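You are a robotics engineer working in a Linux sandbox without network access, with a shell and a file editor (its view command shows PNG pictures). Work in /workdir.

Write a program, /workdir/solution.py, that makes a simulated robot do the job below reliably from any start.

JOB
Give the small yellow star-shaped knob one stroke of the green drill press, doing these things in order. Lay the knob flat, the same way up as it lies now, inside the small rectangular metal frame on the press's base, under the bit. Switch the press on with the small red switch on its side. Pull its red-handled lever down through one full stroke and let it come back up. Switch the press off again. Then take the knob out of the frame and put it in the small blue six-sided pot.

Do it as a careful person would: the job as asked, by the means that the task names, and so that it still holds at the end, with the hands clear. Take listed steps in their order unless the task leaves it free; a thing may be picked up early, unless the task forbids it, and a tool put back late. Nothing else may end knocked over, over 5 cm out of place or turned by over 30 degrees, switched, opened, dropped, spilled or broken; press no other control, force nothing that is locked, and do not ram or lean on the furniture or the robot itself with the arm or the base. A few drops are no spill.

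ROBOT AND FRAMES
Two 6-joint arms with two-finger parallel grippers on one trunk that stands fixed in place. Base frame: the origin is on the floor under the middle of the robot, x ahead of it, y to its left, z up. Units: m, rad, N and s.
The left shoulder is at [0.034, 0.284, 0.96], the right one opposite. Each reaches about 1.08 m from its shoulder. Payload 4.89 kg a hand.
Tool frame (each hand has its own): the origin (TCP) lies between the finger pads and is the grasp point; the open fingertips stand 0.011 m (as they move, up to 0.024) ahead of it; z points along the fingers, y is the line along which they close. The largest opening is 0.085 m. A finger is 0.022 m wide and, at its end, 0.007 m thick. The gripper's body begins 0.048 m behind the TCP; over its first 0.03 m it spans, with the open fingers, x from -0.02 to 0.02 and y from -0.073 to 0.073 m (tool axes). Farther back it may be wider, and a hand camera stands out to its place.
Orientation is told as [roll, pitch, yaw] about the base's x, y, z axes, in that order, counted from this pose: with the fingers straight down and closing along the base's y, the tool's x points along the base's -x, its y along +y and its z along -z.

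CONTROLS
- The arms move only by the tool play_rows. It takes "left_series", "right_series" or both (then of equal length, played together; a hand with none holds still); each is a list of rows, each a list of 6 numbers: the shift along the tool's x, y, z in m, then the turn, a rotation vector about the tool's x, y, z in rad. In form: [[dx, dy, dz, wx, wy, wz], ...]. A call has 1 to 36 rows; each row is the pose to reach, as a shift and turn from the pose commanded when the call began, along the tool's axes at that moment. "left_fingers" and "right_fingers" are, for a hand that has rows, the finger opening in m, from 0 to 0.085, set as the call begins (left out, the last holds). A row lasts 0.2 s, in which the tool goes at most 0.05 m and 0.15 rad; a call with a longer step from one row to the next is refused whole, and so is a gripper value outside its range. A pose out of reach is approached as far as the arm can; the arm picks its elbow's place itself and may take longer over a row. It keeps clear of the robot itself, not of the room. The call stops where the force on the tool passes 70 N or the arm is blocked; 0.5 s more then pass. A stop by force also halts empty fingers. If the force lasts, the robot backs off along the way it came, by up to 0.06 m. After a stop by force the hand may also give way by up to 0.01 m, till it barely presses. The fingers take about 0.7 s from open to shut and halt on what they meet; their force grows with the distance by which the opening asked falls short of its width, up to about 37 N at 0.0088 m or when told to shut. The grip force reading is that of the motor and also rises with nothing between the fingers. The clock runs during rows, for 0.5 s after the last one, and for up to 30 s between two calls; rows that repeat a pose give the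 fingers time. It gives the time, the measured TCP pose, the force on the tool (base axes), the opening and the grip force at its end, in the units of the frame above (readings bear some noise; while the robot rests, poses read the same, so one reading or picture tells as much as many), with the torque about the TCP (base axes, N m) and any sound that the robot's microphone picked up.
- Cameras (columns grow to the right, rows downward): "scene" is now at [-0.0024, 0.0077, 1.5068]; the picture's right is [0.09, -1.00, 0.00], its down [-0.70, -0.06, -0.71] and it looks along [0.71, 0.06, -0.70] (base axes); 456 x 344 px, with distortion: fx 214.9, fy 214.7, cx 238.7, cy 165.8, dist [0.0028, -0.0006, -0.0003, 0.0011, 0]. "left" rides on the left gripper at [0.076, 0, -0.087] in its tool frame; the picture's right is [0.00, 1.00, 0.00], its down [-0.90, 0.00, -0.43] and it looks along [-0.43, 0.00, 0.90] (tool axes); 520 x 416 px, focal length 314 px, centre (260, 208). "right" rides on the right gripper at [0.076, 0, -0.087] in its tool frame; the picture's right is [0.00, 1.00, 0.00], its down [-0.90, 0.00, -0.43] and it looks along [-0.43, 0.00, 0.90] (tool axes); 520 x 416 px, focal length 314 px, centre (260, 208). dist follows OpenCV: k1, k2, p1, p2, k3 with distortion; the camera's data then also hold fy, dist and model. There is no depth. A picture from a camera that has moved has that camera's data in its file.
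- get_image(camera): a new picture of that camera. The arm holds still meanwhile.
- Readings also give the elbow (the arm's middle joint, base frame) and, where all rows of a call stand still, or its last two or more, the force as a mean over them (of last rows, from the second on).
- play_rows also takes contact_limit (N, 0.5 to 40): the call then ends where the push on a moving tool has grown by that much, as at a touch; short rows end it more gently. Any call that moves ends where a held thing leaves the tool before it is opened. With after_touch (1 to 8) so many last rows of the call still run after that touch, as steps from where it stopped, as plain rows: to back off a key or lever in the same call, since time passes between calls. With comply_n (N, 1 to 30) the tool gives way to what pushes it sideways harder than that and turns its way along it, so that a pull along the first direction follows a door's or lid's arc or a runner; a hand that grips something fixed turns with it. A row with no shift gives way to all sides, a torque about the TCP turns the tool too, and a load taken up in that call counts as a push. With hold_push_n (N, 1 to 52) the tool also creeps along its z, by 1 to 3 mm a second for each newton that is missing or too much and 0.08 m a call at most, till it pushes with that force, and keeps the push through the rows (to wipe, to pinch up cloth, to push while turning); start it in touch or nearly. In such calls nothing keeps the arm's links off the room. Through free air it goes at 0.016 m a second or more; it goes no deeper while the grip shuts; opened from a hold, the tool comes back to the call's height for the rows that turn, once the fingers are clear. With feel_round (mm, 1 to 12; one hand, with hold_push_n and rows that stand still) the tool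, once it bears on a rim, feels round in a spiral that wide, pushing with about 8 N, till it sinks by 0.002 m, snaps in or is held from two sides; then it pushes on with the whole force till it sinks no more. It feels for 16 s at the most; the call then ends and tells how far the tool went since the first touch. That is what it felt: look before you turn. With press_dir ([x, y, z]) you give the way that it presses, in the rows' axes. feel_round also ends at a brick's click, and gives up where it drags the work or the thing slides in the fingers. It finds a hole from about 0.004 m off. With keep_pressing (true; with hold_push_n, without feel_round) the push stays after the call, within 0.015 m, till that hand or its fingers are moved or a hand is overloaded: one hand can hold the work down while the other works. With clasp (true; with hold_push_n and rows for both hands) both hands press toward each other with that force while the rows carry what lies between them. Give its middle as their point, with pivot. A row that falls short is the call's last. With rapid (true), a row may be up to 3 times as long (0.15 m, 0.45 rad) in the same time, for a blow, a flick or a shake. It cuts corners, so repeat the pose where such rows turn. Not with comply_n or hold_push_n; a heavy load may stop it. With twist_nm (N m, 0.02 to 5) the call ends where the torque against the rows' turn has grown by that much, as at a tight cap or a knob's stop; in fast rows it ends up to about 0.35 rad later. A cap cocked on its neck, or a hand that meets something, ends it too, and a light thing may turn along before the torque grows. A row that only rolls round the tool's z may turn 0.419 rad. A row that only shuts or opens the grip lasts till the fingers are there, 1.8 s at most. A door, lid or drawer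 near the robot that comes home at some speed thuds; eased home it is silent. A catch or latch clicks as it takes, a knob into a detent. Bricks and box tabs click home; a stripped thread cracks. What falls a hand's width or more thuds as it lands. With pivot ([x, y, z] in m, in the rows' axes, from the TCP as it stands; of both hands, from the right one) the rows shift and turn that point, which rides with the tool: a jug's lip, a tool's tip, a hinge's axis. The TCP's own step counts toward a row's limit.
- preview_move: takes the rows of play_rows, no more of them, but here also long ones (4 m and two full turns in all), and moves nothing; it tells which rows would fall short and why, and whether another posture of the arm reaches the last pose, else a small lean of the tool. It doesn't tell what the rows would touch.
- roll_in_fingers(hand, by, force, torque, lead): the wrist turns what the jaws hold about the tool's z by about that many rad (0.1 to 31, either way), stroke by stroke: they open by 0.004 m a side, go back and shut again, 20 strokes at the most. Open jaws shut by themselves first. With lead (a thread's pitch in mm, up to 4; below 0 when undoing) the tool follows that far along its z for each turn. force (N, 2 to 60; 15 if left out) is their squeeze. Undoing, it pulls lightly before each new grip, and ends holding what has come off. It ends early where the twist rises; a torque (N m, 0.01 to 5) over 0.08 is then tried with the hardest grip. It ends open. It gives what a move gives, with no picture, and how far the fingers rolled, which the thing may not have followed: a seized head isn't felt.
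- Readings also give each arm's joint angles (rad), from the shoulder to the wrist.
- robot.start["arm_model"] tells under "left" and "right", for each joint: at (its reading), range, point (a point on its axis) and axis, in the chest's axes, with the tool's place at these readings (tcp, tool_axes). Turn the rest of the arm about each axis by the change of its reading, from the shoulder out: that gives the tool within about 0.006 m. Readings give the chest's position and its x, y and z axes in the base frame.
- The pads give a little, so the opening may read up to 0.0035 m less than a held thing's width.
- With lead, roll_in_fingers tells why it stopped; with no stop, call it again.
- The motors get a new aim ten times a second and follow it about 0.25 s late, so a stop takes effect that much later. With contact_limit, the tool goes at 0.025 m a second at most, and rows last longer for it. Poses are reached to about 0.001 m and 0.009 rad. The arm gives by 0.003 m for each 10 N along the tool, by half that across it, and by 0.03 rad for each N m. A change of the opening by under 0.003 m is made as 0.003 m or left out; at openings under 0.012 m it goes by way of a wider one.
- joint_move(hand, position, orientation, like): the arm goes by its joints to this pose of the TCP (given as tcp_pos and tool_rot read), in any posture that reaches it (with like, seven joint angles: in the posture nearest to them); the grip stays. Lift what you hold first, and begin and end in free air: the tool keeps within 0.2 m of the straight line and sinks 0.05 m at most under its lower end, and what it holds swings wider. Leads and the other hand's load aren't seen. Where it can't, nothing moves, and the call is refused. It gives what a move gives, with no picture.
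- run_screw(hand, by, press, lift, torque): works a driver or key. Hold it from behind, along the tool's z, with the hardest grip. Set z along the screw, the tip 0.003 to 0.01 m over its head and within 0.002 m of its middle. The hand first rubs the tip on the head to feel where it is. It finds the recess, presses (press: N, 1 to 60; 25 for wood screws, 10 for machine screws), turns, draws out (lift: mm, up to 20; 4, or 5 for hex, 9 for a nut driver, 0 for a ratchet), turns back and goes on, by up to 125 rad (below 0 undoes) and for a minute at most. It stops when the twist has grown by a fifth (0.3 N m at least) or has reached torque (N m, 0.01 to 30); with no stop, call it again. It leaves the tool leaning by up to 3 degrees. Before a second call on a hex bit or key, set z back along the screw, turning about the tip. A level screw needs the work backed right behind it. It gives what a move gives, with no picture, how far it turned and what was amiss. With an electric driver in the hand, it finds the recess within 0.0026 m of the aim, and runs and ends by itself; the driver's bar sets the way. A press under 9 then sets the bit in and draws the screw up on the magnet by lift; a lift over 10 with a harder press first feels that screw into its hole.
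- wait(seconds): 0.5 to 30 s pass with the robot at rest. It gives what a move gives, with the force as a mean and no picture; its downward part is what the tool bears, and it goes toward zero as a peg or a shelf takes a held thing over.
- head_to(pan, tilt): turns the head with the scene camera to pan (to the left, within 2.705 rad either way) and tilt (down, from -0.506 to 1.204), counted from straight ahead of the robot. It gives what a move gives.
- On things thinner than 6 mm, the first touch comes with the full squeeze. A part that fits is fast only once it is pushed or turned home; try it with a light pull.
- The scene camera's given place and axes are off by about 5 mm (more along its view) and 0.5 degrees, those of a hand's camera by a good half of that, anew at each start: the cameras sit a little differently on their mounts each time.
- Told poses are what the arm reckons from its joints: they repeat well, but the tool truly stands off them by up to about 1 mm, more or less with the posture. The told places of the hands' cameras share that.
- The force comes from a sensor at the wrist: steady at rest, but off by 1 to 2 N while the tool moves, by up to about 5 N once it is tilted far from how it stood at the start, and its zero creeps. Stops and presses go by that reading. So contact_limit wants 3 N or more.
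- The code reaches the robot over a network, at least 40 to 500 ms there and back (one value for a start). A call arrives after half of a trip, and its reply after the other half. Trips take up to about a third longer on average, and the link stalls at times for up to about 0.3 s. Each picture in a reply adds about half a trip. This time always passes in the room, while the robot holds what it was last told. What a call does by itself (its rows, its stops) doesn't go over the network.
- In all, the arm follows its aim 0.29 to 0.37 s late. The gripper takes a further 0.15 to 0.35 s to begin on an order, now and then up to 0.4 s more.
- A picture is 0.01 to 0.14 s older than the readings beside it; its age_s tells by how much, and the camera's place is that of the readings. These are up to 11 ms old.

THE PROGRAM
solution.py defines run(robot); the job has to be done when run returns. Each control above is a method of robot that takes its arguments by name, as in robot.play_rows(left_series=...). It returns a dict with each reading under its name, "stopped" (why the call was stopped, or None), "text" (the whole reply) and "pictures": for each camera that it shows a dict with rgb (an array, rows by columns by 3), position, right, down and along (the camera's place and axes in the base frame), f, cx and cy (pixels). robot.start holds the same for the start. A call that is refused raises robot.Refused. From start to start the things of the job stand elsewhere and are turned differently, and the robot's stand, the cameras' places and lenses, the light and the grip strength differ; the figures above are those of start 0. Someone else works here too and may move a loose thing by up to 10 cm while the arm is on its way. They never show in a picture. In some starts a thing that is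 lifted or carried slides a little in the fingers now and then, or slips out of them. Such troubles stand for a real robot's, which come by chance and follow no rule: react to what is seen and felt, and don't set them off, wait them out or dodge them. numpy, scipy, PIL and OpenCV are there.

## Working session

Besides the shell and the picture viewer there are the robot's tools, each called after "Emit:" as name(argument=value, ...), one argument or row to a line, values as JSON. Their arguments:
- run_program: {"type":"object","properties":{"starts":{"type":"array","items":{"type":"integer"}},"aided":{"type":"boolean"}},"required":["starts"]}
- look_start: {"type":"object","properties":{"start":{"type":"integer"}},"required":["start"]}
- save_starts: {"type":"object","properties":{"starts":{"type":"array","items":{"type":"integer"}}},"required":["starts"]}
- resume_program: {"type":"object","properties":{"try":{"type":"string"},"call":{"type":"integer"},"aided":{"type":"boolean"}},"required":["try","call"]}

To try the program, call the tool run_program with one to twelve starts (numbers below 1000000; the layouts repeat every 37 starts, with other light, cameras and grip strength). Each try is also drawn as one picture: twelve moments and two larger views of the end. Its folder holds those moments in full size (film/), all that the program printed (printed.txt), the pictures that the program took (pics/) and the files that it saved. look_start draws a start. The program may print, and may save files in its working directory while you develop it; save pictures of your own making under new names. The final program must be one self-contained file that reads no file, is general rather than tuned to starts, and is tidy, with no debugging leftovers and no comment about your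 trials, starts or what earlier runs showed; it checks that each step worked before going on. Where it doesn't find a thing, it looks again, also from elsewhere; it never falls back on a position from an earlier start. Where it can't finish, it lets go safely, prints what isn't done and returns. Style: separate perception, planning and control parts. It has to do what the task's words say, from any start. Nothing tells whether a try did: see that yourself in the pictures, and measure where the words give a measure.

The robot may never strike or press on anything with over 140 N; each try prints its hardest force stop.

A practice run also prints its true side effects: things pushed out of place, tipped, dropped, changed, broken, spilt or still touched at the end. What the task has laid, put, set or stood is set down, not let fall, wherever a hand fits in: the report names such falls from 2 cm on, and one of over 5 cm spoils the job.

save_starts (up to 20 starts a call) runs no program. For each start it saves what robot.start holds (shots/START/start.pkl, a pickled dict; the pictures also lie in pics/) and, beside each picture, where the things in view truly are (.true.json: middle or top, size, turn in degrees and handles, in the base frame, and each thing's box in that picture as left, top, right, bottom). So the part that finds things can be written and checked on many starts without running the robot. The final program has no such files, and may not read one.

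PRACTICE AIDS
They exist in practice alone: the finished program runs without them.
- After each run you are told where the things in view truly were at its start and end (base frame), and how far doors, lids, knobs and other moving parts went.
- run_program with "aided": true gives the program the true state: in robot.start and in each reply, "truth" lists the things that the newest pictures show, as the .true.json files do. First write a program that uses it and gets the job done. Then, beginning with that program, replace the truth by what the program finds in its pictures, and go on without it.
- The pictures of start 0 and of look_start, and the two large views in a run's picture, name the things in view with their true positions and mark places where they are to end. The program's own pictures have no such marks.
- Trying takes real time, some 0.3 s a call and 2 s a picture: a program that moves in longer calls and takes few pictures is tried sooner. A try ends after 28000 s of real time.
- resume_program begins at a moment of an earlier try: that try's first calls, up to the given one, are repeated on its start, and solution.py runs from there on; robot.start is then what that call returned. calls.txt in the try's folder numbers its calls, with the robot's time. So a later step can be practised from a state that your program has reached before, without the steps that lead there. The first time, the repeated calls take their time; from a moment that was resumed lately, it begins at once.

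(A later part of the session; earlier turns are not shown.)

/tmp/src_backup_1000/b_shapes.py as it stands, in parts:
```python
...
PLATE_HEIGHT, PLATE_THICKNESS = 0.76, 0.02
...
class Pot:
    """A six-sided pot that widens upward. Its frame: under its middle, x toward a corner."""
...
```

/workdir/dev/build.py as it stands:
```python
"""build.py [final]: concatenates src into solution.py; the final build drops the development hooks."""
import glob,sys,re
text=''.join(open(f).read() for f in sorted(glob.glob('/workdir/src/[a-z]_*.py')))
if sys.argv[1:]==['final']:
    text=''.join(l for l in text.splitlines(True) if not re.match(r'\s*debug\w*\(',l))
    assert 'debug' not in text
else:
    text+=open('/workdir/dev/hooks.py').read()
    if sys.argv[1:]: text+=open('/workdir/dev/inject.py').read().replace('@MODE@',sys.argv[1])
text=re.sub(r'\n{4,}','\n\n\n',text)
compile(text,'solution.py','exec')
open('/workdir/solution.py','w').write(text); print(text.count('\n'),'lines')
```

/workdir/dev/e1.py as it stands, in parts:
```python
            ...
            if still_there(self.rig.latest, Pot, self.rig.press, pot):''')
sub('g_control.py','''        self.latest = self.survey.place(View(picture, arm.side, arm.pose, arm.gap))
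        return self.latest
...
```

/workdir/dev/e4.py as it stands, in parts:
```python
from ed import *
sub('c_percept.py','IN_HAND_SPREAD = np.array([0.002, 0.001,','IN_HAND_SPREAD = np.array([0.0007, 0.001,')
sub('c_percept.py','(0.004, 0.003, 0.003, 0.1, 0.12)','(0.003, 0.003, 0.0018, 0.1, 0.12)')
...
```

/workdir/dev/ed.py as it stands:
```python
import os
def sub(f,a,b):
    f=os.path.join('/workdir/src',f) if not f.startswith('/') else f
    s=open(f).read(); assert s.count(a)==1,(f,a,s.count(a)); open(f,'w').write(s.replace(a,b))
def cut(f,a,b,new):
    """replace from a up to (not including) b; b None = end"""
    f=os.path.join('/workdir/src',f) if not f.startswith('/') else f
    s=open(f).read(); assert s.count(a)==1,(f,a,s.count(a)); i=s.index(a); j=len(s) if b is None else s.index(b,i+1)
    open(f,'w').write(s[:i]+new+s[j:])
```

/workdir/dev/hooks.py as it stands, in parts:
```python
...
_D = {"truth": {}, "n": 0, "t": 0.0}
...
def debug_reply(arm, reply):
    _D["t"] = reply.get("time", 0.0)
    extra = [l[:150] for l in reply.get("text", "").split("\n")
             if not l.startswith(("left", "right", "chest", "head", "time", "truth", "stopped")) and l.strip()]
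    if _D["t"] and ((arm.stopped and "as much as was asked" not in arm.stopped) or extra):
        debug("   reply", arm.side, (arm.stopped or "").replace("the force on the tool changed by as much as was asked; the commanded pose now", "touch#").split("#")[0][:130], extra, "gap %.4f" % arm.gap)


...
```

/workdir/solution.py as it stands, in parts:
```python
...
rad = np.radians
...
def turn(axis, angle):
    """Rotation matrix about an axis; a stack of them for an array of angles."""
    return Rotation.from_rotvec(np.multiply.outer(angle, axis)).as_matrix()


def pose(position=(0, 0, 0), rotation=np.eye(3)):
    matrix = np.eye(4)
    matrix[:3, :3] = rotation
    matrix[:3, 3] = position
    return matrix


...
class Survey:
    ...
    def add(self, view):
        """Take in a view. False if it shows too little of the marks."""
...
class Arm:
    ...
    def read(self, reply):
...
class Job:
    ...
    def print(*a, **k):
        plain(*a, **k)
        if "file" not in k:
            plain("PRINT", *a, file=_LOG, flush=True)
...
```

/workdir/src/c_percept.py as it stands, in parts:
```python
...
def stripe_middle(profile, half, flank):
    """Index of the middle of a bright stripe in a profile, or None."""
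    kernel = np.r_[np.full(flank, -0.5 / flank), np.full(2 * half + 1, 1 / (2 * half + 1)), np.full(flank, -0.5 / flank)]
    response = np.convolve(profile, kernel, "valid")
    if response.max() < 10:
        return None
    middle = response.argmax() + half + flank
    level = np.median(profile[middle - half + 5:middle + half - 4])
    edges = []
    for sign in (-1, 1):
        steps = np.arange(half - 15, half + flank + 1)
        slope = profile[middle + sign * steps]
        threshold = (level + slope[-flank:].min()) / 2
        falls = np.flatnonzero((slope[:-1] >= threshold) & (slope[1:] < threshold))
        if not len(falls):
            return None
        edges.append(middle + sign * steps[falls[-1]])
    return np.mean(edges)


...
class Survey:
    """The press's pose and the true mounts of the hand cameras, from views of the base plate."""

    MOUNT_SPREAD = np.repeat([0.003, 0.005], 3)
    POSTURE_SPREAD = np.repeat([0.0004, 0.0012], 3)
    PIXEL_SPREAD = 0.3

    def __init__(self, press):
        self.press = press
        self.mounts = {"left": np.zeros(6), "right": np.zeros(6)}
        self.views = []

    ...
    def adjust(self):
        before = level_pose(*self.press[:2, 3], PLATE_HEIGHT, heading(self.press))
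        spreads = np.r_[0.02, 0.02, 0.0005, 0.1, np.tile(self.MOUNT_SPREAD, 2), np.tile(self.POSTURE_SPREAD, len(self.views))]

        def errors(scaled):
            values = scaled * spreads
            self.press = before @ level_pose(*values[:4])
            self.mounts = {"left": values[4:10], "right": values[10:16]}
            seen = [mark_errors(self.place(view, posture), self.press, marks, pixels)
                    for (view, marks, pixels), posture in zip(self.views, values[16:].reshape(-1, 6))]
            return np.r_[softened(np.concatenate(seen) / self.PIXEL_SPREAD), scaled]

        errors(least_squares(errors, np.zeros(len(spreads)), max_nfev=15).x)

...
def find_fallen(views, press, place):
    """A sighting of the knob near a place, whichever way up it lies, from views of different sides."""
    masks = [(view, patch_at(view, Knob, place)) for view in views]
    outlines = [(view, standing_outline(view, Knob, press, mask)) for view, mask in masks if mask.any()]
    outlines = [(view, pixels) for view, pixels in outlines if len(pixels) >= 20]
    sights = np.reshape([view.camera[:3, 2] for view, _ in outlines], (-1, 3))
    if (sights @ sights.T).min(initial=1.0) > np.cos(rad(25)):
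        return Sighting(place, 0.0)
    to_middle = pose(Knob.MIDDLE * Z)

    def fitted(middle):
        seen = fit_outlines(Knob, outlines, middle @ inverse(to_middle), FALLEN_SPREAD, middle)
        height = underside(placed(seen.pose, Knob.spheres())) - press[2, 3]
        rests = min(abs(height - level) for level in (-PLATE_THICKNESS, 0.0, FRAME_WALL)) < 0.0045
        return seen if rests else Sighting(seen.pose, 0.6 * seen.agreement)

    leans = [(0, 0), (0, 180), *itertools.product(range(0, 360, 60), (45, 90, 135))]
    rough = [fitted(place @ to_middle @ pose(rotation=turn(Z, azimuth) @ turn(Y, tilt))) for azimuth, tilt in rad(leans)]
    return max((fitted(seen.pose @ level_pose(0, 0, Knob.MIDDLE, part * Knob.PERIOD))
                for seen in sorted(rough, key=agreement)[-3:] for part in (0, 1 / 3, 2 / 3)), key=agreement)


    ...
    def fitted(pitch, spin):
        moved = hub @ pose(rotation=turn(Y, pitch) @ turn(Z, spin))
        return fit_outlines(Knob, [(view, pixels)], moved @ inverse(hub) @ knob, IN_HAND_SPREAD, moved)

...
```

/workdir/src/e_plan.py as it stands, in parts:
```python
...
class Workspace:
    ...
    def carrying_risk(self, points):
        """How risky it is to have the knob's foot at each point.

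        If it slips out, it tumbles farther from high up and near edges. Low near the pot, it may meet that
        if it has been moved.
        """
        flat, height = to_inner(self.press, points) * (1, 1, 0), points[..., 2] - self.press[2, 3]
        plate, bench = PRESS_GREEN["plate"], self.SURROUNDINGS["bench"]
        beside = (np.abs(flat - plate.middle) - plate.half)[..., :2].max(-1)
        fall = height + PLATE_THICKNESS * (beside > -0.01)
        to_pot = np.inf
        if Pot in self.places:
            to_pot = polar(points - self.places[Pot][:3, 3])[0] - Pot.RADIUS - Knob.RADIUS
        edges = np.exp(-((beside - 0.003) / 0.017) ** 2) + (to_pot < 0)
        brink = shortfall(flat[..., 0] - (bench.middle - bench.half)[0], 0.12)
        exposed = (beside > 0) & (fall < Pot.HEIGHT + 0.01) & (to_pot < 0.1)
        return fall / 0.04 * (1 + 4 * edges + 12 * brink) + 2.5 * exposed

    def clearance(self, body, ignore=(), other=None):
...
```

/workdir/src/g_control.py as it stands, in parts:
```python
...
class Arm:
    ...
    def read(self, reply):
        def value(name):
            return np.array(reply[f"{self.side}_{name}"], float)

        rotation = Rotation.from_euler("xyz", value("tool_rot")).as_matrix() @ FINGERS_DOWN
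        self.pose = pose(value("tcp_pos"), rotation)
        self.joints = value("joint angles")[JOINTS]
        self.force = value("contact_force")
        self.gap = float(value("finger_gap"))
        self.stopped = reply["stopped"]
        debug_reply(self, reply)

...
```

```bash
cd /workdir/dev; python - <<'E'
from ed import *
sub('e_plan.py','''        exposed = (beside > 0) & (fall < Pot.HEIGHT + 0.01) & (to_pot < 0.1)
        return fall / 0.04 * (1 + 4 * edges + 12 * brink) + 2.5 * exposed
''','''        exposed = (beside > -0.03) & (height + PLATE_THICKNESS < Pot.HEIGHT + 0.005) & (to_pot < 0.1)
        return fall / 0.04 * (1 + 4 * edges + 12 * brink) + 12 * exposed
''')
E
cat t_carry.py; python t_carry.py m.png 1 3 6 8 10 13 17 24 | tail -20
```

```text
from t_plan import *
img=np.full((3*330,5*330,3),255,np.uint8); slot=[0]
def px(k,i): return (np.c_[(i%5)*330+150-k[:,1]*500,(i//5)*330+190-k[:,0]*600*500/600]).astype(np.int32)
def describe(P,way,held,W):
    if way is None: return 'NONE'
    way=interpolate(np.array(way),0.004,0.05)
    kw=(np.array(way)@held)[:,:3,3]; k=to_inner(P,kw); tilt=np.degrees(np.arccos(np.clip((np.array(way)@held)[:,2,2],-1,1))).max()
    d=np.r_[0,np.linalg.norm(np.diff(k,axis=0),axis=1)]
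    i=slot[0]
    for p,z in zip(px(k,i),k[:,2]): cv2.circle(img,tuple(int(v) for v in p),2,(0,int(np.clip(255-z*3500,0,255)),int(np.clip(z*3500,0,255))),-1)
    return 'zmax %3d xmin %4d tilt %2d len %3d harm %5.2f'%(1000*k[:,2].max(),1000*k[:,0].min(),tilt,1000*d.sum(),(W.carrying_risk(kw)*d).sum())
def go(pl,start,plans,held):
    q=pl.kinematics.joints_for(start[None])[0]
    for j,p in enumerate(plans):
        w=pl.low_way(start,p.poses[0],hand_spheres(HUB_GAP,held),held)
        if w is not None: return [start]+w,'low%d '%j+azt(pl.workspace.press,start)+azt(pl.workspace.press,p.poses[0])
    for p in plans:
        w=pl.transit(q,p.poses[0],hand_spheres(HUB_GAP,held))
        if w is not None: return [start]+w,'TRANSIT'
    return None,''
for i,n in enumerate(map(int,sys.argv[2:])):
    slot[0]=i
    s,P,W,K,O,pl,pk,q=setup(n); t=time.time()
    cv2.polylines(img,[px(np.array([(-.073,-.072),(.128,-.072),(.128,.072),(-.073,.072)]),i)],True,(0,0,0)); cv2.polylines(img,[px(np.array([(-.19,-.3),(-.19,.25)]),i)],True,(0,0,0))
    cv2.circle(img,tuple(int(v) for v in px(to_inner(P,O[:3,3])[None],i)[0]),18,(255,0,0)); cv2.putText(img,str(n),((i%5)*330+10,(i//5)*330+30),0,0.7,(0,0,0))
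    ps={h:cheapest(picks_for_frame(pl[h],K)) for h in pl}; h=min(pl,key=lambda h:ps[h].cost+(1.2 if h=='left' else 0))
    easy=min(cheapest(picks_for_frame(pl[g],P@pose((*OPEN_BENCH,-0.02)))).cost for g in pl)
    p=ps[h]; out='%2d %s'%(n,h[0])
    if p.cost>easy+2.5:
        ps={g:cheapest(picks(pl[g],K,rad([0,15,30,42]))) for g in pl}; h=min(pl,key=lambda h:ps[h].cost+(1.2 if h=='left' else 0)); p=ps[h]
        held=inverse(p.poses[-1])@K; del W.places[Knob]
        w,how=go(pl[h],p.poses[0],set_downs(pl[h],held),held); out+=' relay '+how+' '+describe(P,w,held,W)
    else:
        held=inverse(p.poses[-1])@K; del W.places[Knob]
        w,how=go(pl[h],p.poses[0],seatings(pl[h],held),held); out+=' seat  '+how+' '+describe(P,w,held,W)
    S=P@level_pose(SEAT_X,0,0,0); W.places[Knob]=S
    h=min(pl,key=lambda g:cheapest(picks_for_pot(pl[g],S,O)).cost+(1.2 if g=='left' else 0))
    p=picks_for_pot(pl[h],S,O)[0]; held=inverse(p.poses[-1])@S; del W.places[Knob]
    t1=time.time(); w,how=go(pl[h],p.poses[0],pottings(pl[h],pl[h].kinematics.joints_for(p.poses[0][None])[0],O,held),held)
    out+=' | %s pot '%h[0]+how+' '+describe(P,w,held,W)
    print(out,'%.1fs'%(time.time()-t1),flush=True)
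cv2.imwrite(sys.argv[1],img)
 1 r seat  low0    0/42   0/42 zmax  34 xmin  -56 tilt  0 len 183 harm  0.54 | r pot low0    0/38   0/28 zmax  54 xmin  -81 tilt  9 len 130 harm  1.16 0.3s
 3 r seat  low0   30/50   0/50 zmax  25 xmin  -56 tilt  0 len 140 harm  0.39 | r pot low0    0/38   0/28 zmax  54 xmin -126 tilt  9 len 200 harm  1.42 0.3s
 6 r seat  low0    0/42   0/42 zmax  42 xmin -164 tilt  0 len 363 harm  1.40 | r pot low0    0/38   0/28 zmax  54 xmin -126 tilt  9 len  94 harm  1.15 0.2s
 8 r seat  low3    0/42  20/42 zmax  42 xmin  -53 tilt  0 len 197 harm  1.29 | r pot TRANSIT zmax  54 xmin -108 tilt  9 len  65 harm  1.05 1.2s
10 r seat  low0    0/42   0/42 zmax  25 xmin -153 tilt  0 len 271 harm  0.91 | r pot low0    0/38  15/28 zmax  54 xmin -117 tilt  9 len 130 harm  1.31 0.3s
13 r seat  low0    0/42   0/42 zmax  25 xmin  -56 tilt  0 len 232 harm  0.31 | r pot low0    0/38 -15/28 zmax  54 xmin  -56 tilt  9 len 240 harm  1.40 0.4s
17 r seat  low0   50/42   0/42 zmax  25 xmin  -56 tilt  0 len 252 harm  0.31 | r pot low0    0/38  45/28 zmax  54 xmin  -57 tilt  9 len 184 harm  1.12 0.3s
24 r seat  low0  -20/42   0/42 zmax  25 xmin  -56 tilt  0 len 281 harm  0.35 | r pot low0    0/38 -60/28 zmax  54 xmin  -56 tilt  9 len 303 harm  1.14 0.5s
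```

View /workdir/dev/m.png

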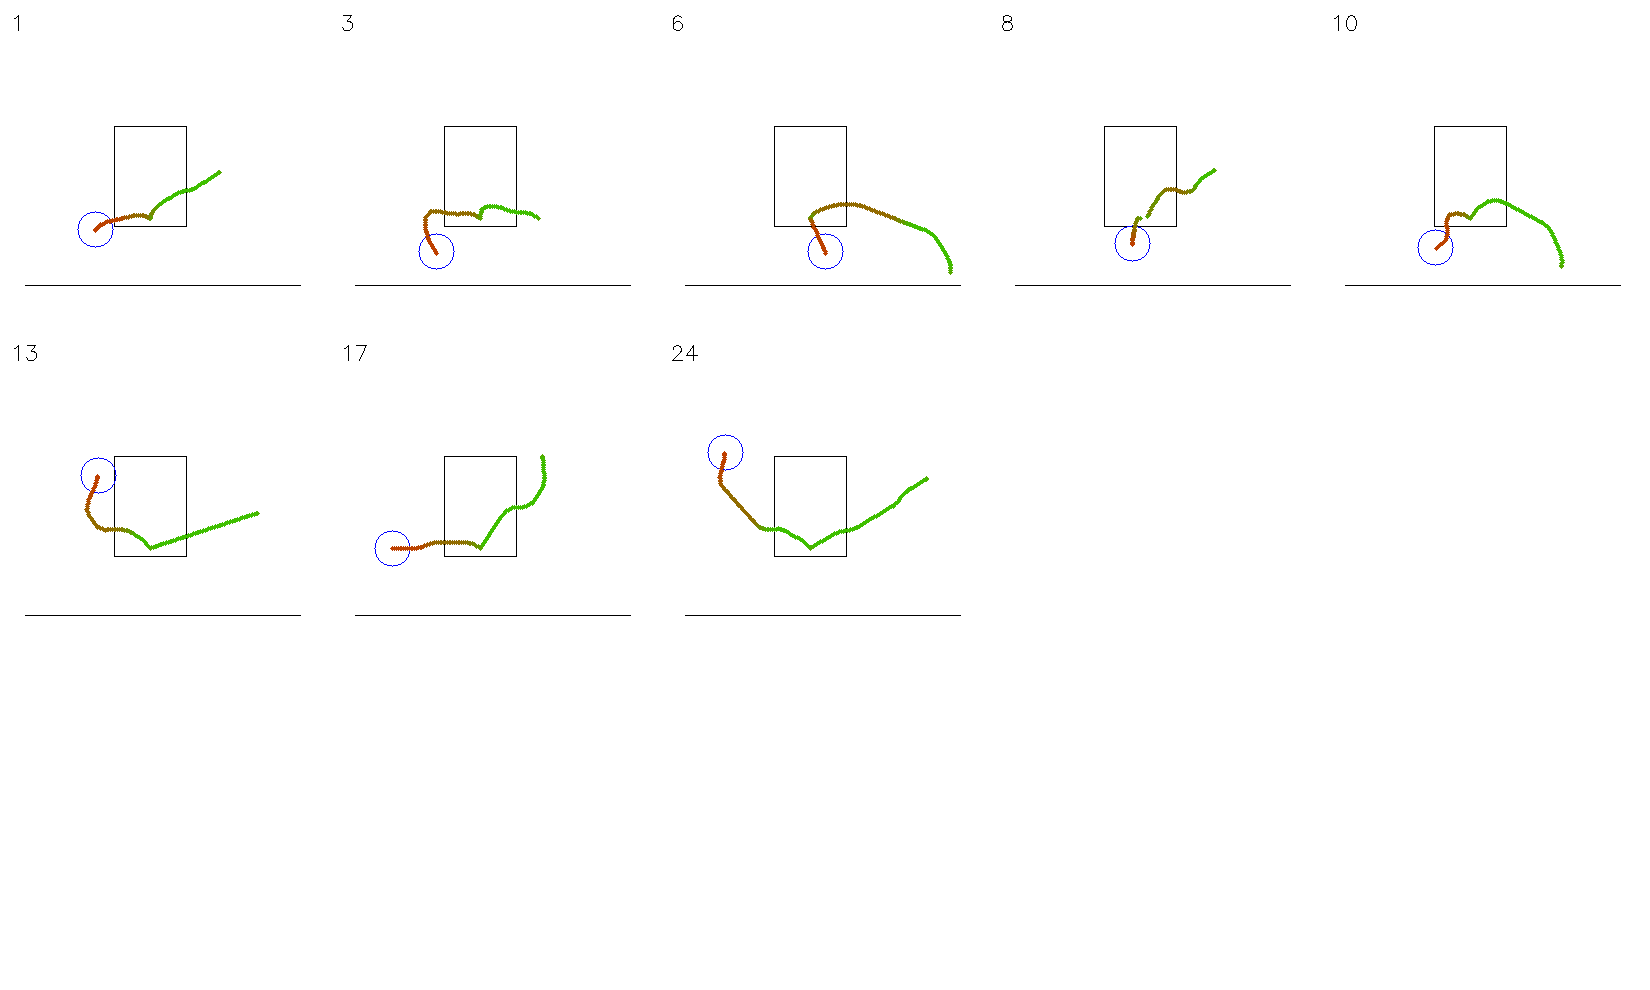

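```bash
cd /workdir; python dev/build.py move
```

```text
2182 lines
```

Emit:
run_program(
  starts=[31001,31016],
)

```text
start 31001: the program ran to its end; ended at 246 s after 99 calls; force stops 0; side effects: none; picture: runs/027_start31001/film.png
truly, at the start (base frame, m): printed star knob middle [0.779, -0.243, 0.752], turned 54.0 degrees; drill press jig top [0.682, 0.074, 0.76], turned -45.0 degrees; drill press power switch middle [0.713, 0.159, 0.935], slid to 0.0 (shut 0.0, open 0.014); drill press lever middle [0.711, 0.033, 1.029], turned to -0.0 degrees (shut 0.0, open 78.0); printed plant pot middle [0.594, 0.143, 0.768], turned -58.0 degrees; drill press ram middle [0.683, 0.075, 0.943], slid to -0.0 (shut 0.0, open 0.055)
truly, at the end (base frame, m): printed star knob middle [0.597, 0.141, 0.756], turned -26.0 degrees; drill press jig top [0.682, 0.074, 0.76], turned -45.0 degrees; drill press power switch middle [0.713, 0.159, 0.935], slid to -0.0 (shut 0.0, open 0.014); drill press lever middle [0.711, 0.033, 1.029], turned to -0.0 degrees (shut 0.0, open 78.0); printed plant pot middle [0.597, 0.141, 0.768], turned -61.0 degrees
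truly, parts that move: drill press power switch slides from 0 (shut) to 14 (open) mm: 0 at the start, 0 to 14 on the way, -0 at the end; drill press lever turns from 0 (shut) to 78 (open) degrees: -0 at the start, -0 to 76.6 on the way, -0 at the end; drill press ram slides from 0 (shut) to 55 (open) mm: -0 at the start, -0 to 53.5 on the way, -0 at the end; drill press chuck turns from 0 (shut) to 360 (open) degrees: 0 at the start, 0 to 149690 on the way, 149690 at the end; disc sander disc turns from 0 (shut) to 360 (open) degrees: 0 at the start, 0 to 0 on the way, 0 at the end; disc sander power switch slides from 0 (shut) to 14 (open) mm: 0 at the start, 0 to 0 on the way, 0 at the end; red model car rear wheels turns from 0 (shut) to 360 (open) degrees: -0 at the start, -0 to -0 on the way, -0 at the end; red model car front wheels turns from 0 (shut) to 360 (open) degrees: -0 at the start, -0 to -0 on the way, -0 at the end
Setback: the knob isn't where it was.
The job is done.

start 31016: the program ran to its end; ended at 236 s after 96 calls; force stops 0; side effects: none; picture: runs/027_start31016/film.png
truly, at the start (base frame, m): printed star knob middle [0.749, -0.188, 0.752], turned 151.0 degrees; drill press jig top [0.718, 0.039, 0.76], turned -45.0 degrees; drill press power switch middle [0.748, 0.124, 0.935], slid to 0.0 (shut 0.0, open 0.014); drill press lever middle [0.746, -0.002, 1.029], turned to -0.0 degrees (shut 0.0, open 78.0); printed plant pot middle [0.588, 0.006, 0.768], turned 175.0 degrees
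truly, at the end (base frame, m): printed star knob middle [0.588, 0.006, 0.756], turned -177.0 degrees; drill press jig top [0.718, 0.039, 0.76], turned -45.0 degrees; drill press power switch middle [0.748, 0.124, 0.935], slid to -0.0 (shut 0.0, open 0.014); drill press lever middle [0.746, -0.002, 1.029], turned to -0.0 degrees (shut 0.0, open 78.0); printed plant pot middle [0.588, 0.006, 0.768], turned 176.0 degrees
truly, parts that move: drill press power switch slides from 0 (shut) to 14 (open) mm: 0 at the start, 0 to 14 on the way, -0 at the end; drill press lever turns from 0 (shut) to 78 (open) degrees: -0 at the start, -0 to 76.6 on the way, -0 at the end; drill press ram slides from 0 (shut) to 55 (open) mm: -0 at the start, -0 to 53.5 on the way, -0 at the end; drill press chuck turns from 0 (shut) to 360 (open) degrees: 0 at the start, 0 to 153572 on the way, 153572 at the end; disc sander disc turns from 0 (shut) to 360 (open) degrees: 0 at the start, 0 to 0 on the way, 0 at the end
Setback: the knob isn't where it was.
The job is done.
```

```bash
cd /workdir; python dev/build.py final; awk 'length>120{print FILENAME": "FNR": "length}' solution.py; python - <<'E'
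import ast,re,collections
src=open('/workdir/solution.py').read(); t=ast.parse(src)
words=collections.Counter(re.findall(r'[A-Za-z_]\w*',src))
defs=set()
for n in ast.walk(t):
    if isinstance(n,(ast.FunctionDef,ast.ClassDef)): defs.add(n.name)
    elif isinstance(n,ast.Name) and isinstance(n.ctx,ast.Store): defs.add(n.id)
    elif isinstance(n,ast.Attribute) and isinstance(n.ctx,ast.Store): defs.add(n.attr)
    elif isinstance(n,ast.alias): defs.add(n.asname or n.name)
print('used once:',[d for d in defs if words[d]==1])
loads={n.attr for n in ast.walk(t) if isinstance(n,ast.Attribute) and isinstance(n.ctx,ast.Load)}
print('attrs never read:',{n.attr for n in ast.walk(t) if isinstance(n,ast.Attribute) and isinstance(n.ctx,ast.Store)}-loads)
for f in ast.walk(t):
    if isinstance(f,ast.FunctionDef):
        st={n.id for n in ast.walk(f) if isinstance(n,ast.Name) and isinstance(n.ctx,ast.Store)}|{a.arg for a in f.args.args}
        ld={n.id for n in ast.walk(f) if isinstance(n,ast.Name) and isinstance(n.ctx,ast.Load)}
        if st-ld-{'_','self','cls'}: print(f.name,st-ld)
gl={n.id for n in ast.walk(t) if isinstance(n,ast.Name) and isinstance(n.ctx,ast.Load)}
import builtins
args={a.arg for n in ast.walk(t) if isinstance(n,ast.arguments) for a in n.args+n.kwonlyargs+[x for x in (n.vararg,n.kwarg) if x]}|{h.name for h in ast.walk(t) if isinstance(h,ast.ExceptHandler)}
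print('undefined:',gl-defs-args-set(dir(builtins)))
E
grep -n "#" solution.py | grep -v "=====\|----"; grep -n -i "open(\|pickle\|truth\|trial\|earlier run" solution.py; grep -n -B3 -A1 "^JOINTS\|^PLATE_HEIGHT\|^# Planning\|^def spheres_along" solution.py | head -50
```

```text
1958 lines
solution.py: 442: 121
solution.py: 540: 126
solution.py: 704: 121
used once: ['__getitem__', 'run']
attrs never read: {'force'}
undefined: set()
20:# Geometry
181:# Shapes of the things (m)
310:# Perception
760:# Planning
1114:# A look is a camera's distance, its slant from straight down and its bearing to the press in degrees (None: any).
1400:# Control
1623:# The job
181-# Shapes of the things (m)
182-# =============================================================================
183-
184:PLATE_HEIGHT, PLATE_THICKNESS = 0.76, 0.02
185-FRAME_INSIDE = np.array([0.031, 0.021])
--
757-    return np.sum(red > 1.3 * blue + 1) > max(3, 0.4 * len(pixels))
758-
759-# =============================================================================
760:# Planning
761-# =============================================================================
762-
763:JOINTS = [0, 1, 3, 4, 5, 6]
764-
--
832-        return np.minimum(joints - self.low, self.high - joints).min(-1)
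833-
834-
835:def spheres_along(start, end, count, radius):
836-    parts = np.linspace(0, 1, count)[None, :, None]
```

```bash
cd /workdir/dev; python - <<'E'
from ed import *
sub('c_percept.py','''    kernel = np.r_[np.full(flank, -0.5 / flank), np.full(2 * half + 1, 1 / (2 * half + 1)), np.full(flank, -0.5 / flank)]
    response = np.convolve(profile, kernel, "valid")
''','''    beside, within = np.full(flank, -0.5 / flank), np.full(2 * half + 1, 1 / (2 * half + 1))
    response = np.convolve(profile, np.r_[beside, within, beside], "valid")
''')
sub('c_percept.py','''        spreads = np.r_[0.02, 0.02, 0.0005, 0.1, np.tile(self.MOUNT_SPREAD, 2), np.tile(self.POSTURE_SPREAD, len(self.views))]
''','''        spreads = np.r_[self.PRESS_SPREAD, np.tile(self.MOUNT_SPREAD, 2), np.tile(self.POSTURE_SPREAD, len(self.views))]
''')
sub('c_percept.py','''    MOUNT_SPREAD = np.repeat''','''    PRESS_SPREAD = np.array([0.02, 0.02, 0.0005, 0.1])
    MOUNT_SPREAD = np.repeat''')
sub('c_percept.py','''    leans = [(0, 0), (0, 180), *itertools.product(range(0, 360, 60), (45, 90, 135))]
    rough = [fitted(place @ to_middle @ pose(rotation=turn(Z, azimuth) @ turn(Y, tilt))) for azimuth, tilt in rad(leans)]
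''','''    leans = rad([(0, 0), (0, 180), *itertools.product(range(0, 360, 60), (45, 90, 135))])
    rough = [fitted(place @ to_middle @ pose(rotation=turn(Z, azimuth) @ turn(Y, tilt))) for azimuth, tilt in leans]
''')
sub('g_control.py','''        self.force = value("contact_force")
''','')
sub('/workdir/dev/hooks.py','''    _D["t"] = reply.get("time", 0.0)
''','''    _D["t"] = reply.get("time", 0.0)
    arm.force = np.array(reply[f"{arm.side}_contact_force"])
''')
s=open('/workdir/src/d_kin.py').read(); open('/workdir/src/d_kin.py','w').write('\n'+s)
E
cd ..; python dev/build.py final; awk 'length>120{print FILENAME": "FNR": "length}' solution.py; python - <<'E'
import re
L=open('/workdir/solution.py').read().split('\n')
for i,l in enumerate(L):
    if re.match(r'(def |class |# ====|# ----)',l) and i>2:
        prev=L[i-1]
        if prev.startswith(('#','@')): continue
        blanks=0
        while L[i-1-blanks]=='': blanks+=1
        if blanks!=2: print(i+1,blanks,l[:60])
    if l.rstrip()!=l: print('trailing',i+1)
E
sed -n '/^def run/,$p' solution.py; cp solution.py /tmp/final_candidate_1.py
```

```text
1959 lines
19 1 # ==========================================================
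377 1 class PressFinder:
def run(robot):
    try:
        job = Job(robot)
    except Unfinished as trouble:
        print(f"Nothing is done, because {trouble}.")
        return
    steps = [("lay the knob in the frame", job.lay_knob_in_frame), ("switch the press on", job.switch_on),
             ("pull the lever", job.pull_lever), ("switch the press off", job.switch_off),
             ("put the knob in the pot", job.put_knob_in_pot), ("move the hands clear", job.stand_clear)]
    for index, (name, step) in enumerate(steps):
        try:
            job.do(step)
        except Unfinished as trouble:
            job.give_up()
            print(f"Stopped, because {trouble}. Not done: " + "; ".join(name for name, _ in steps[index:]) + ".")
            return
    print("Not done in full: " + "; ".join(job.flaws) + "." if job.flaws else "The job is done.")
```

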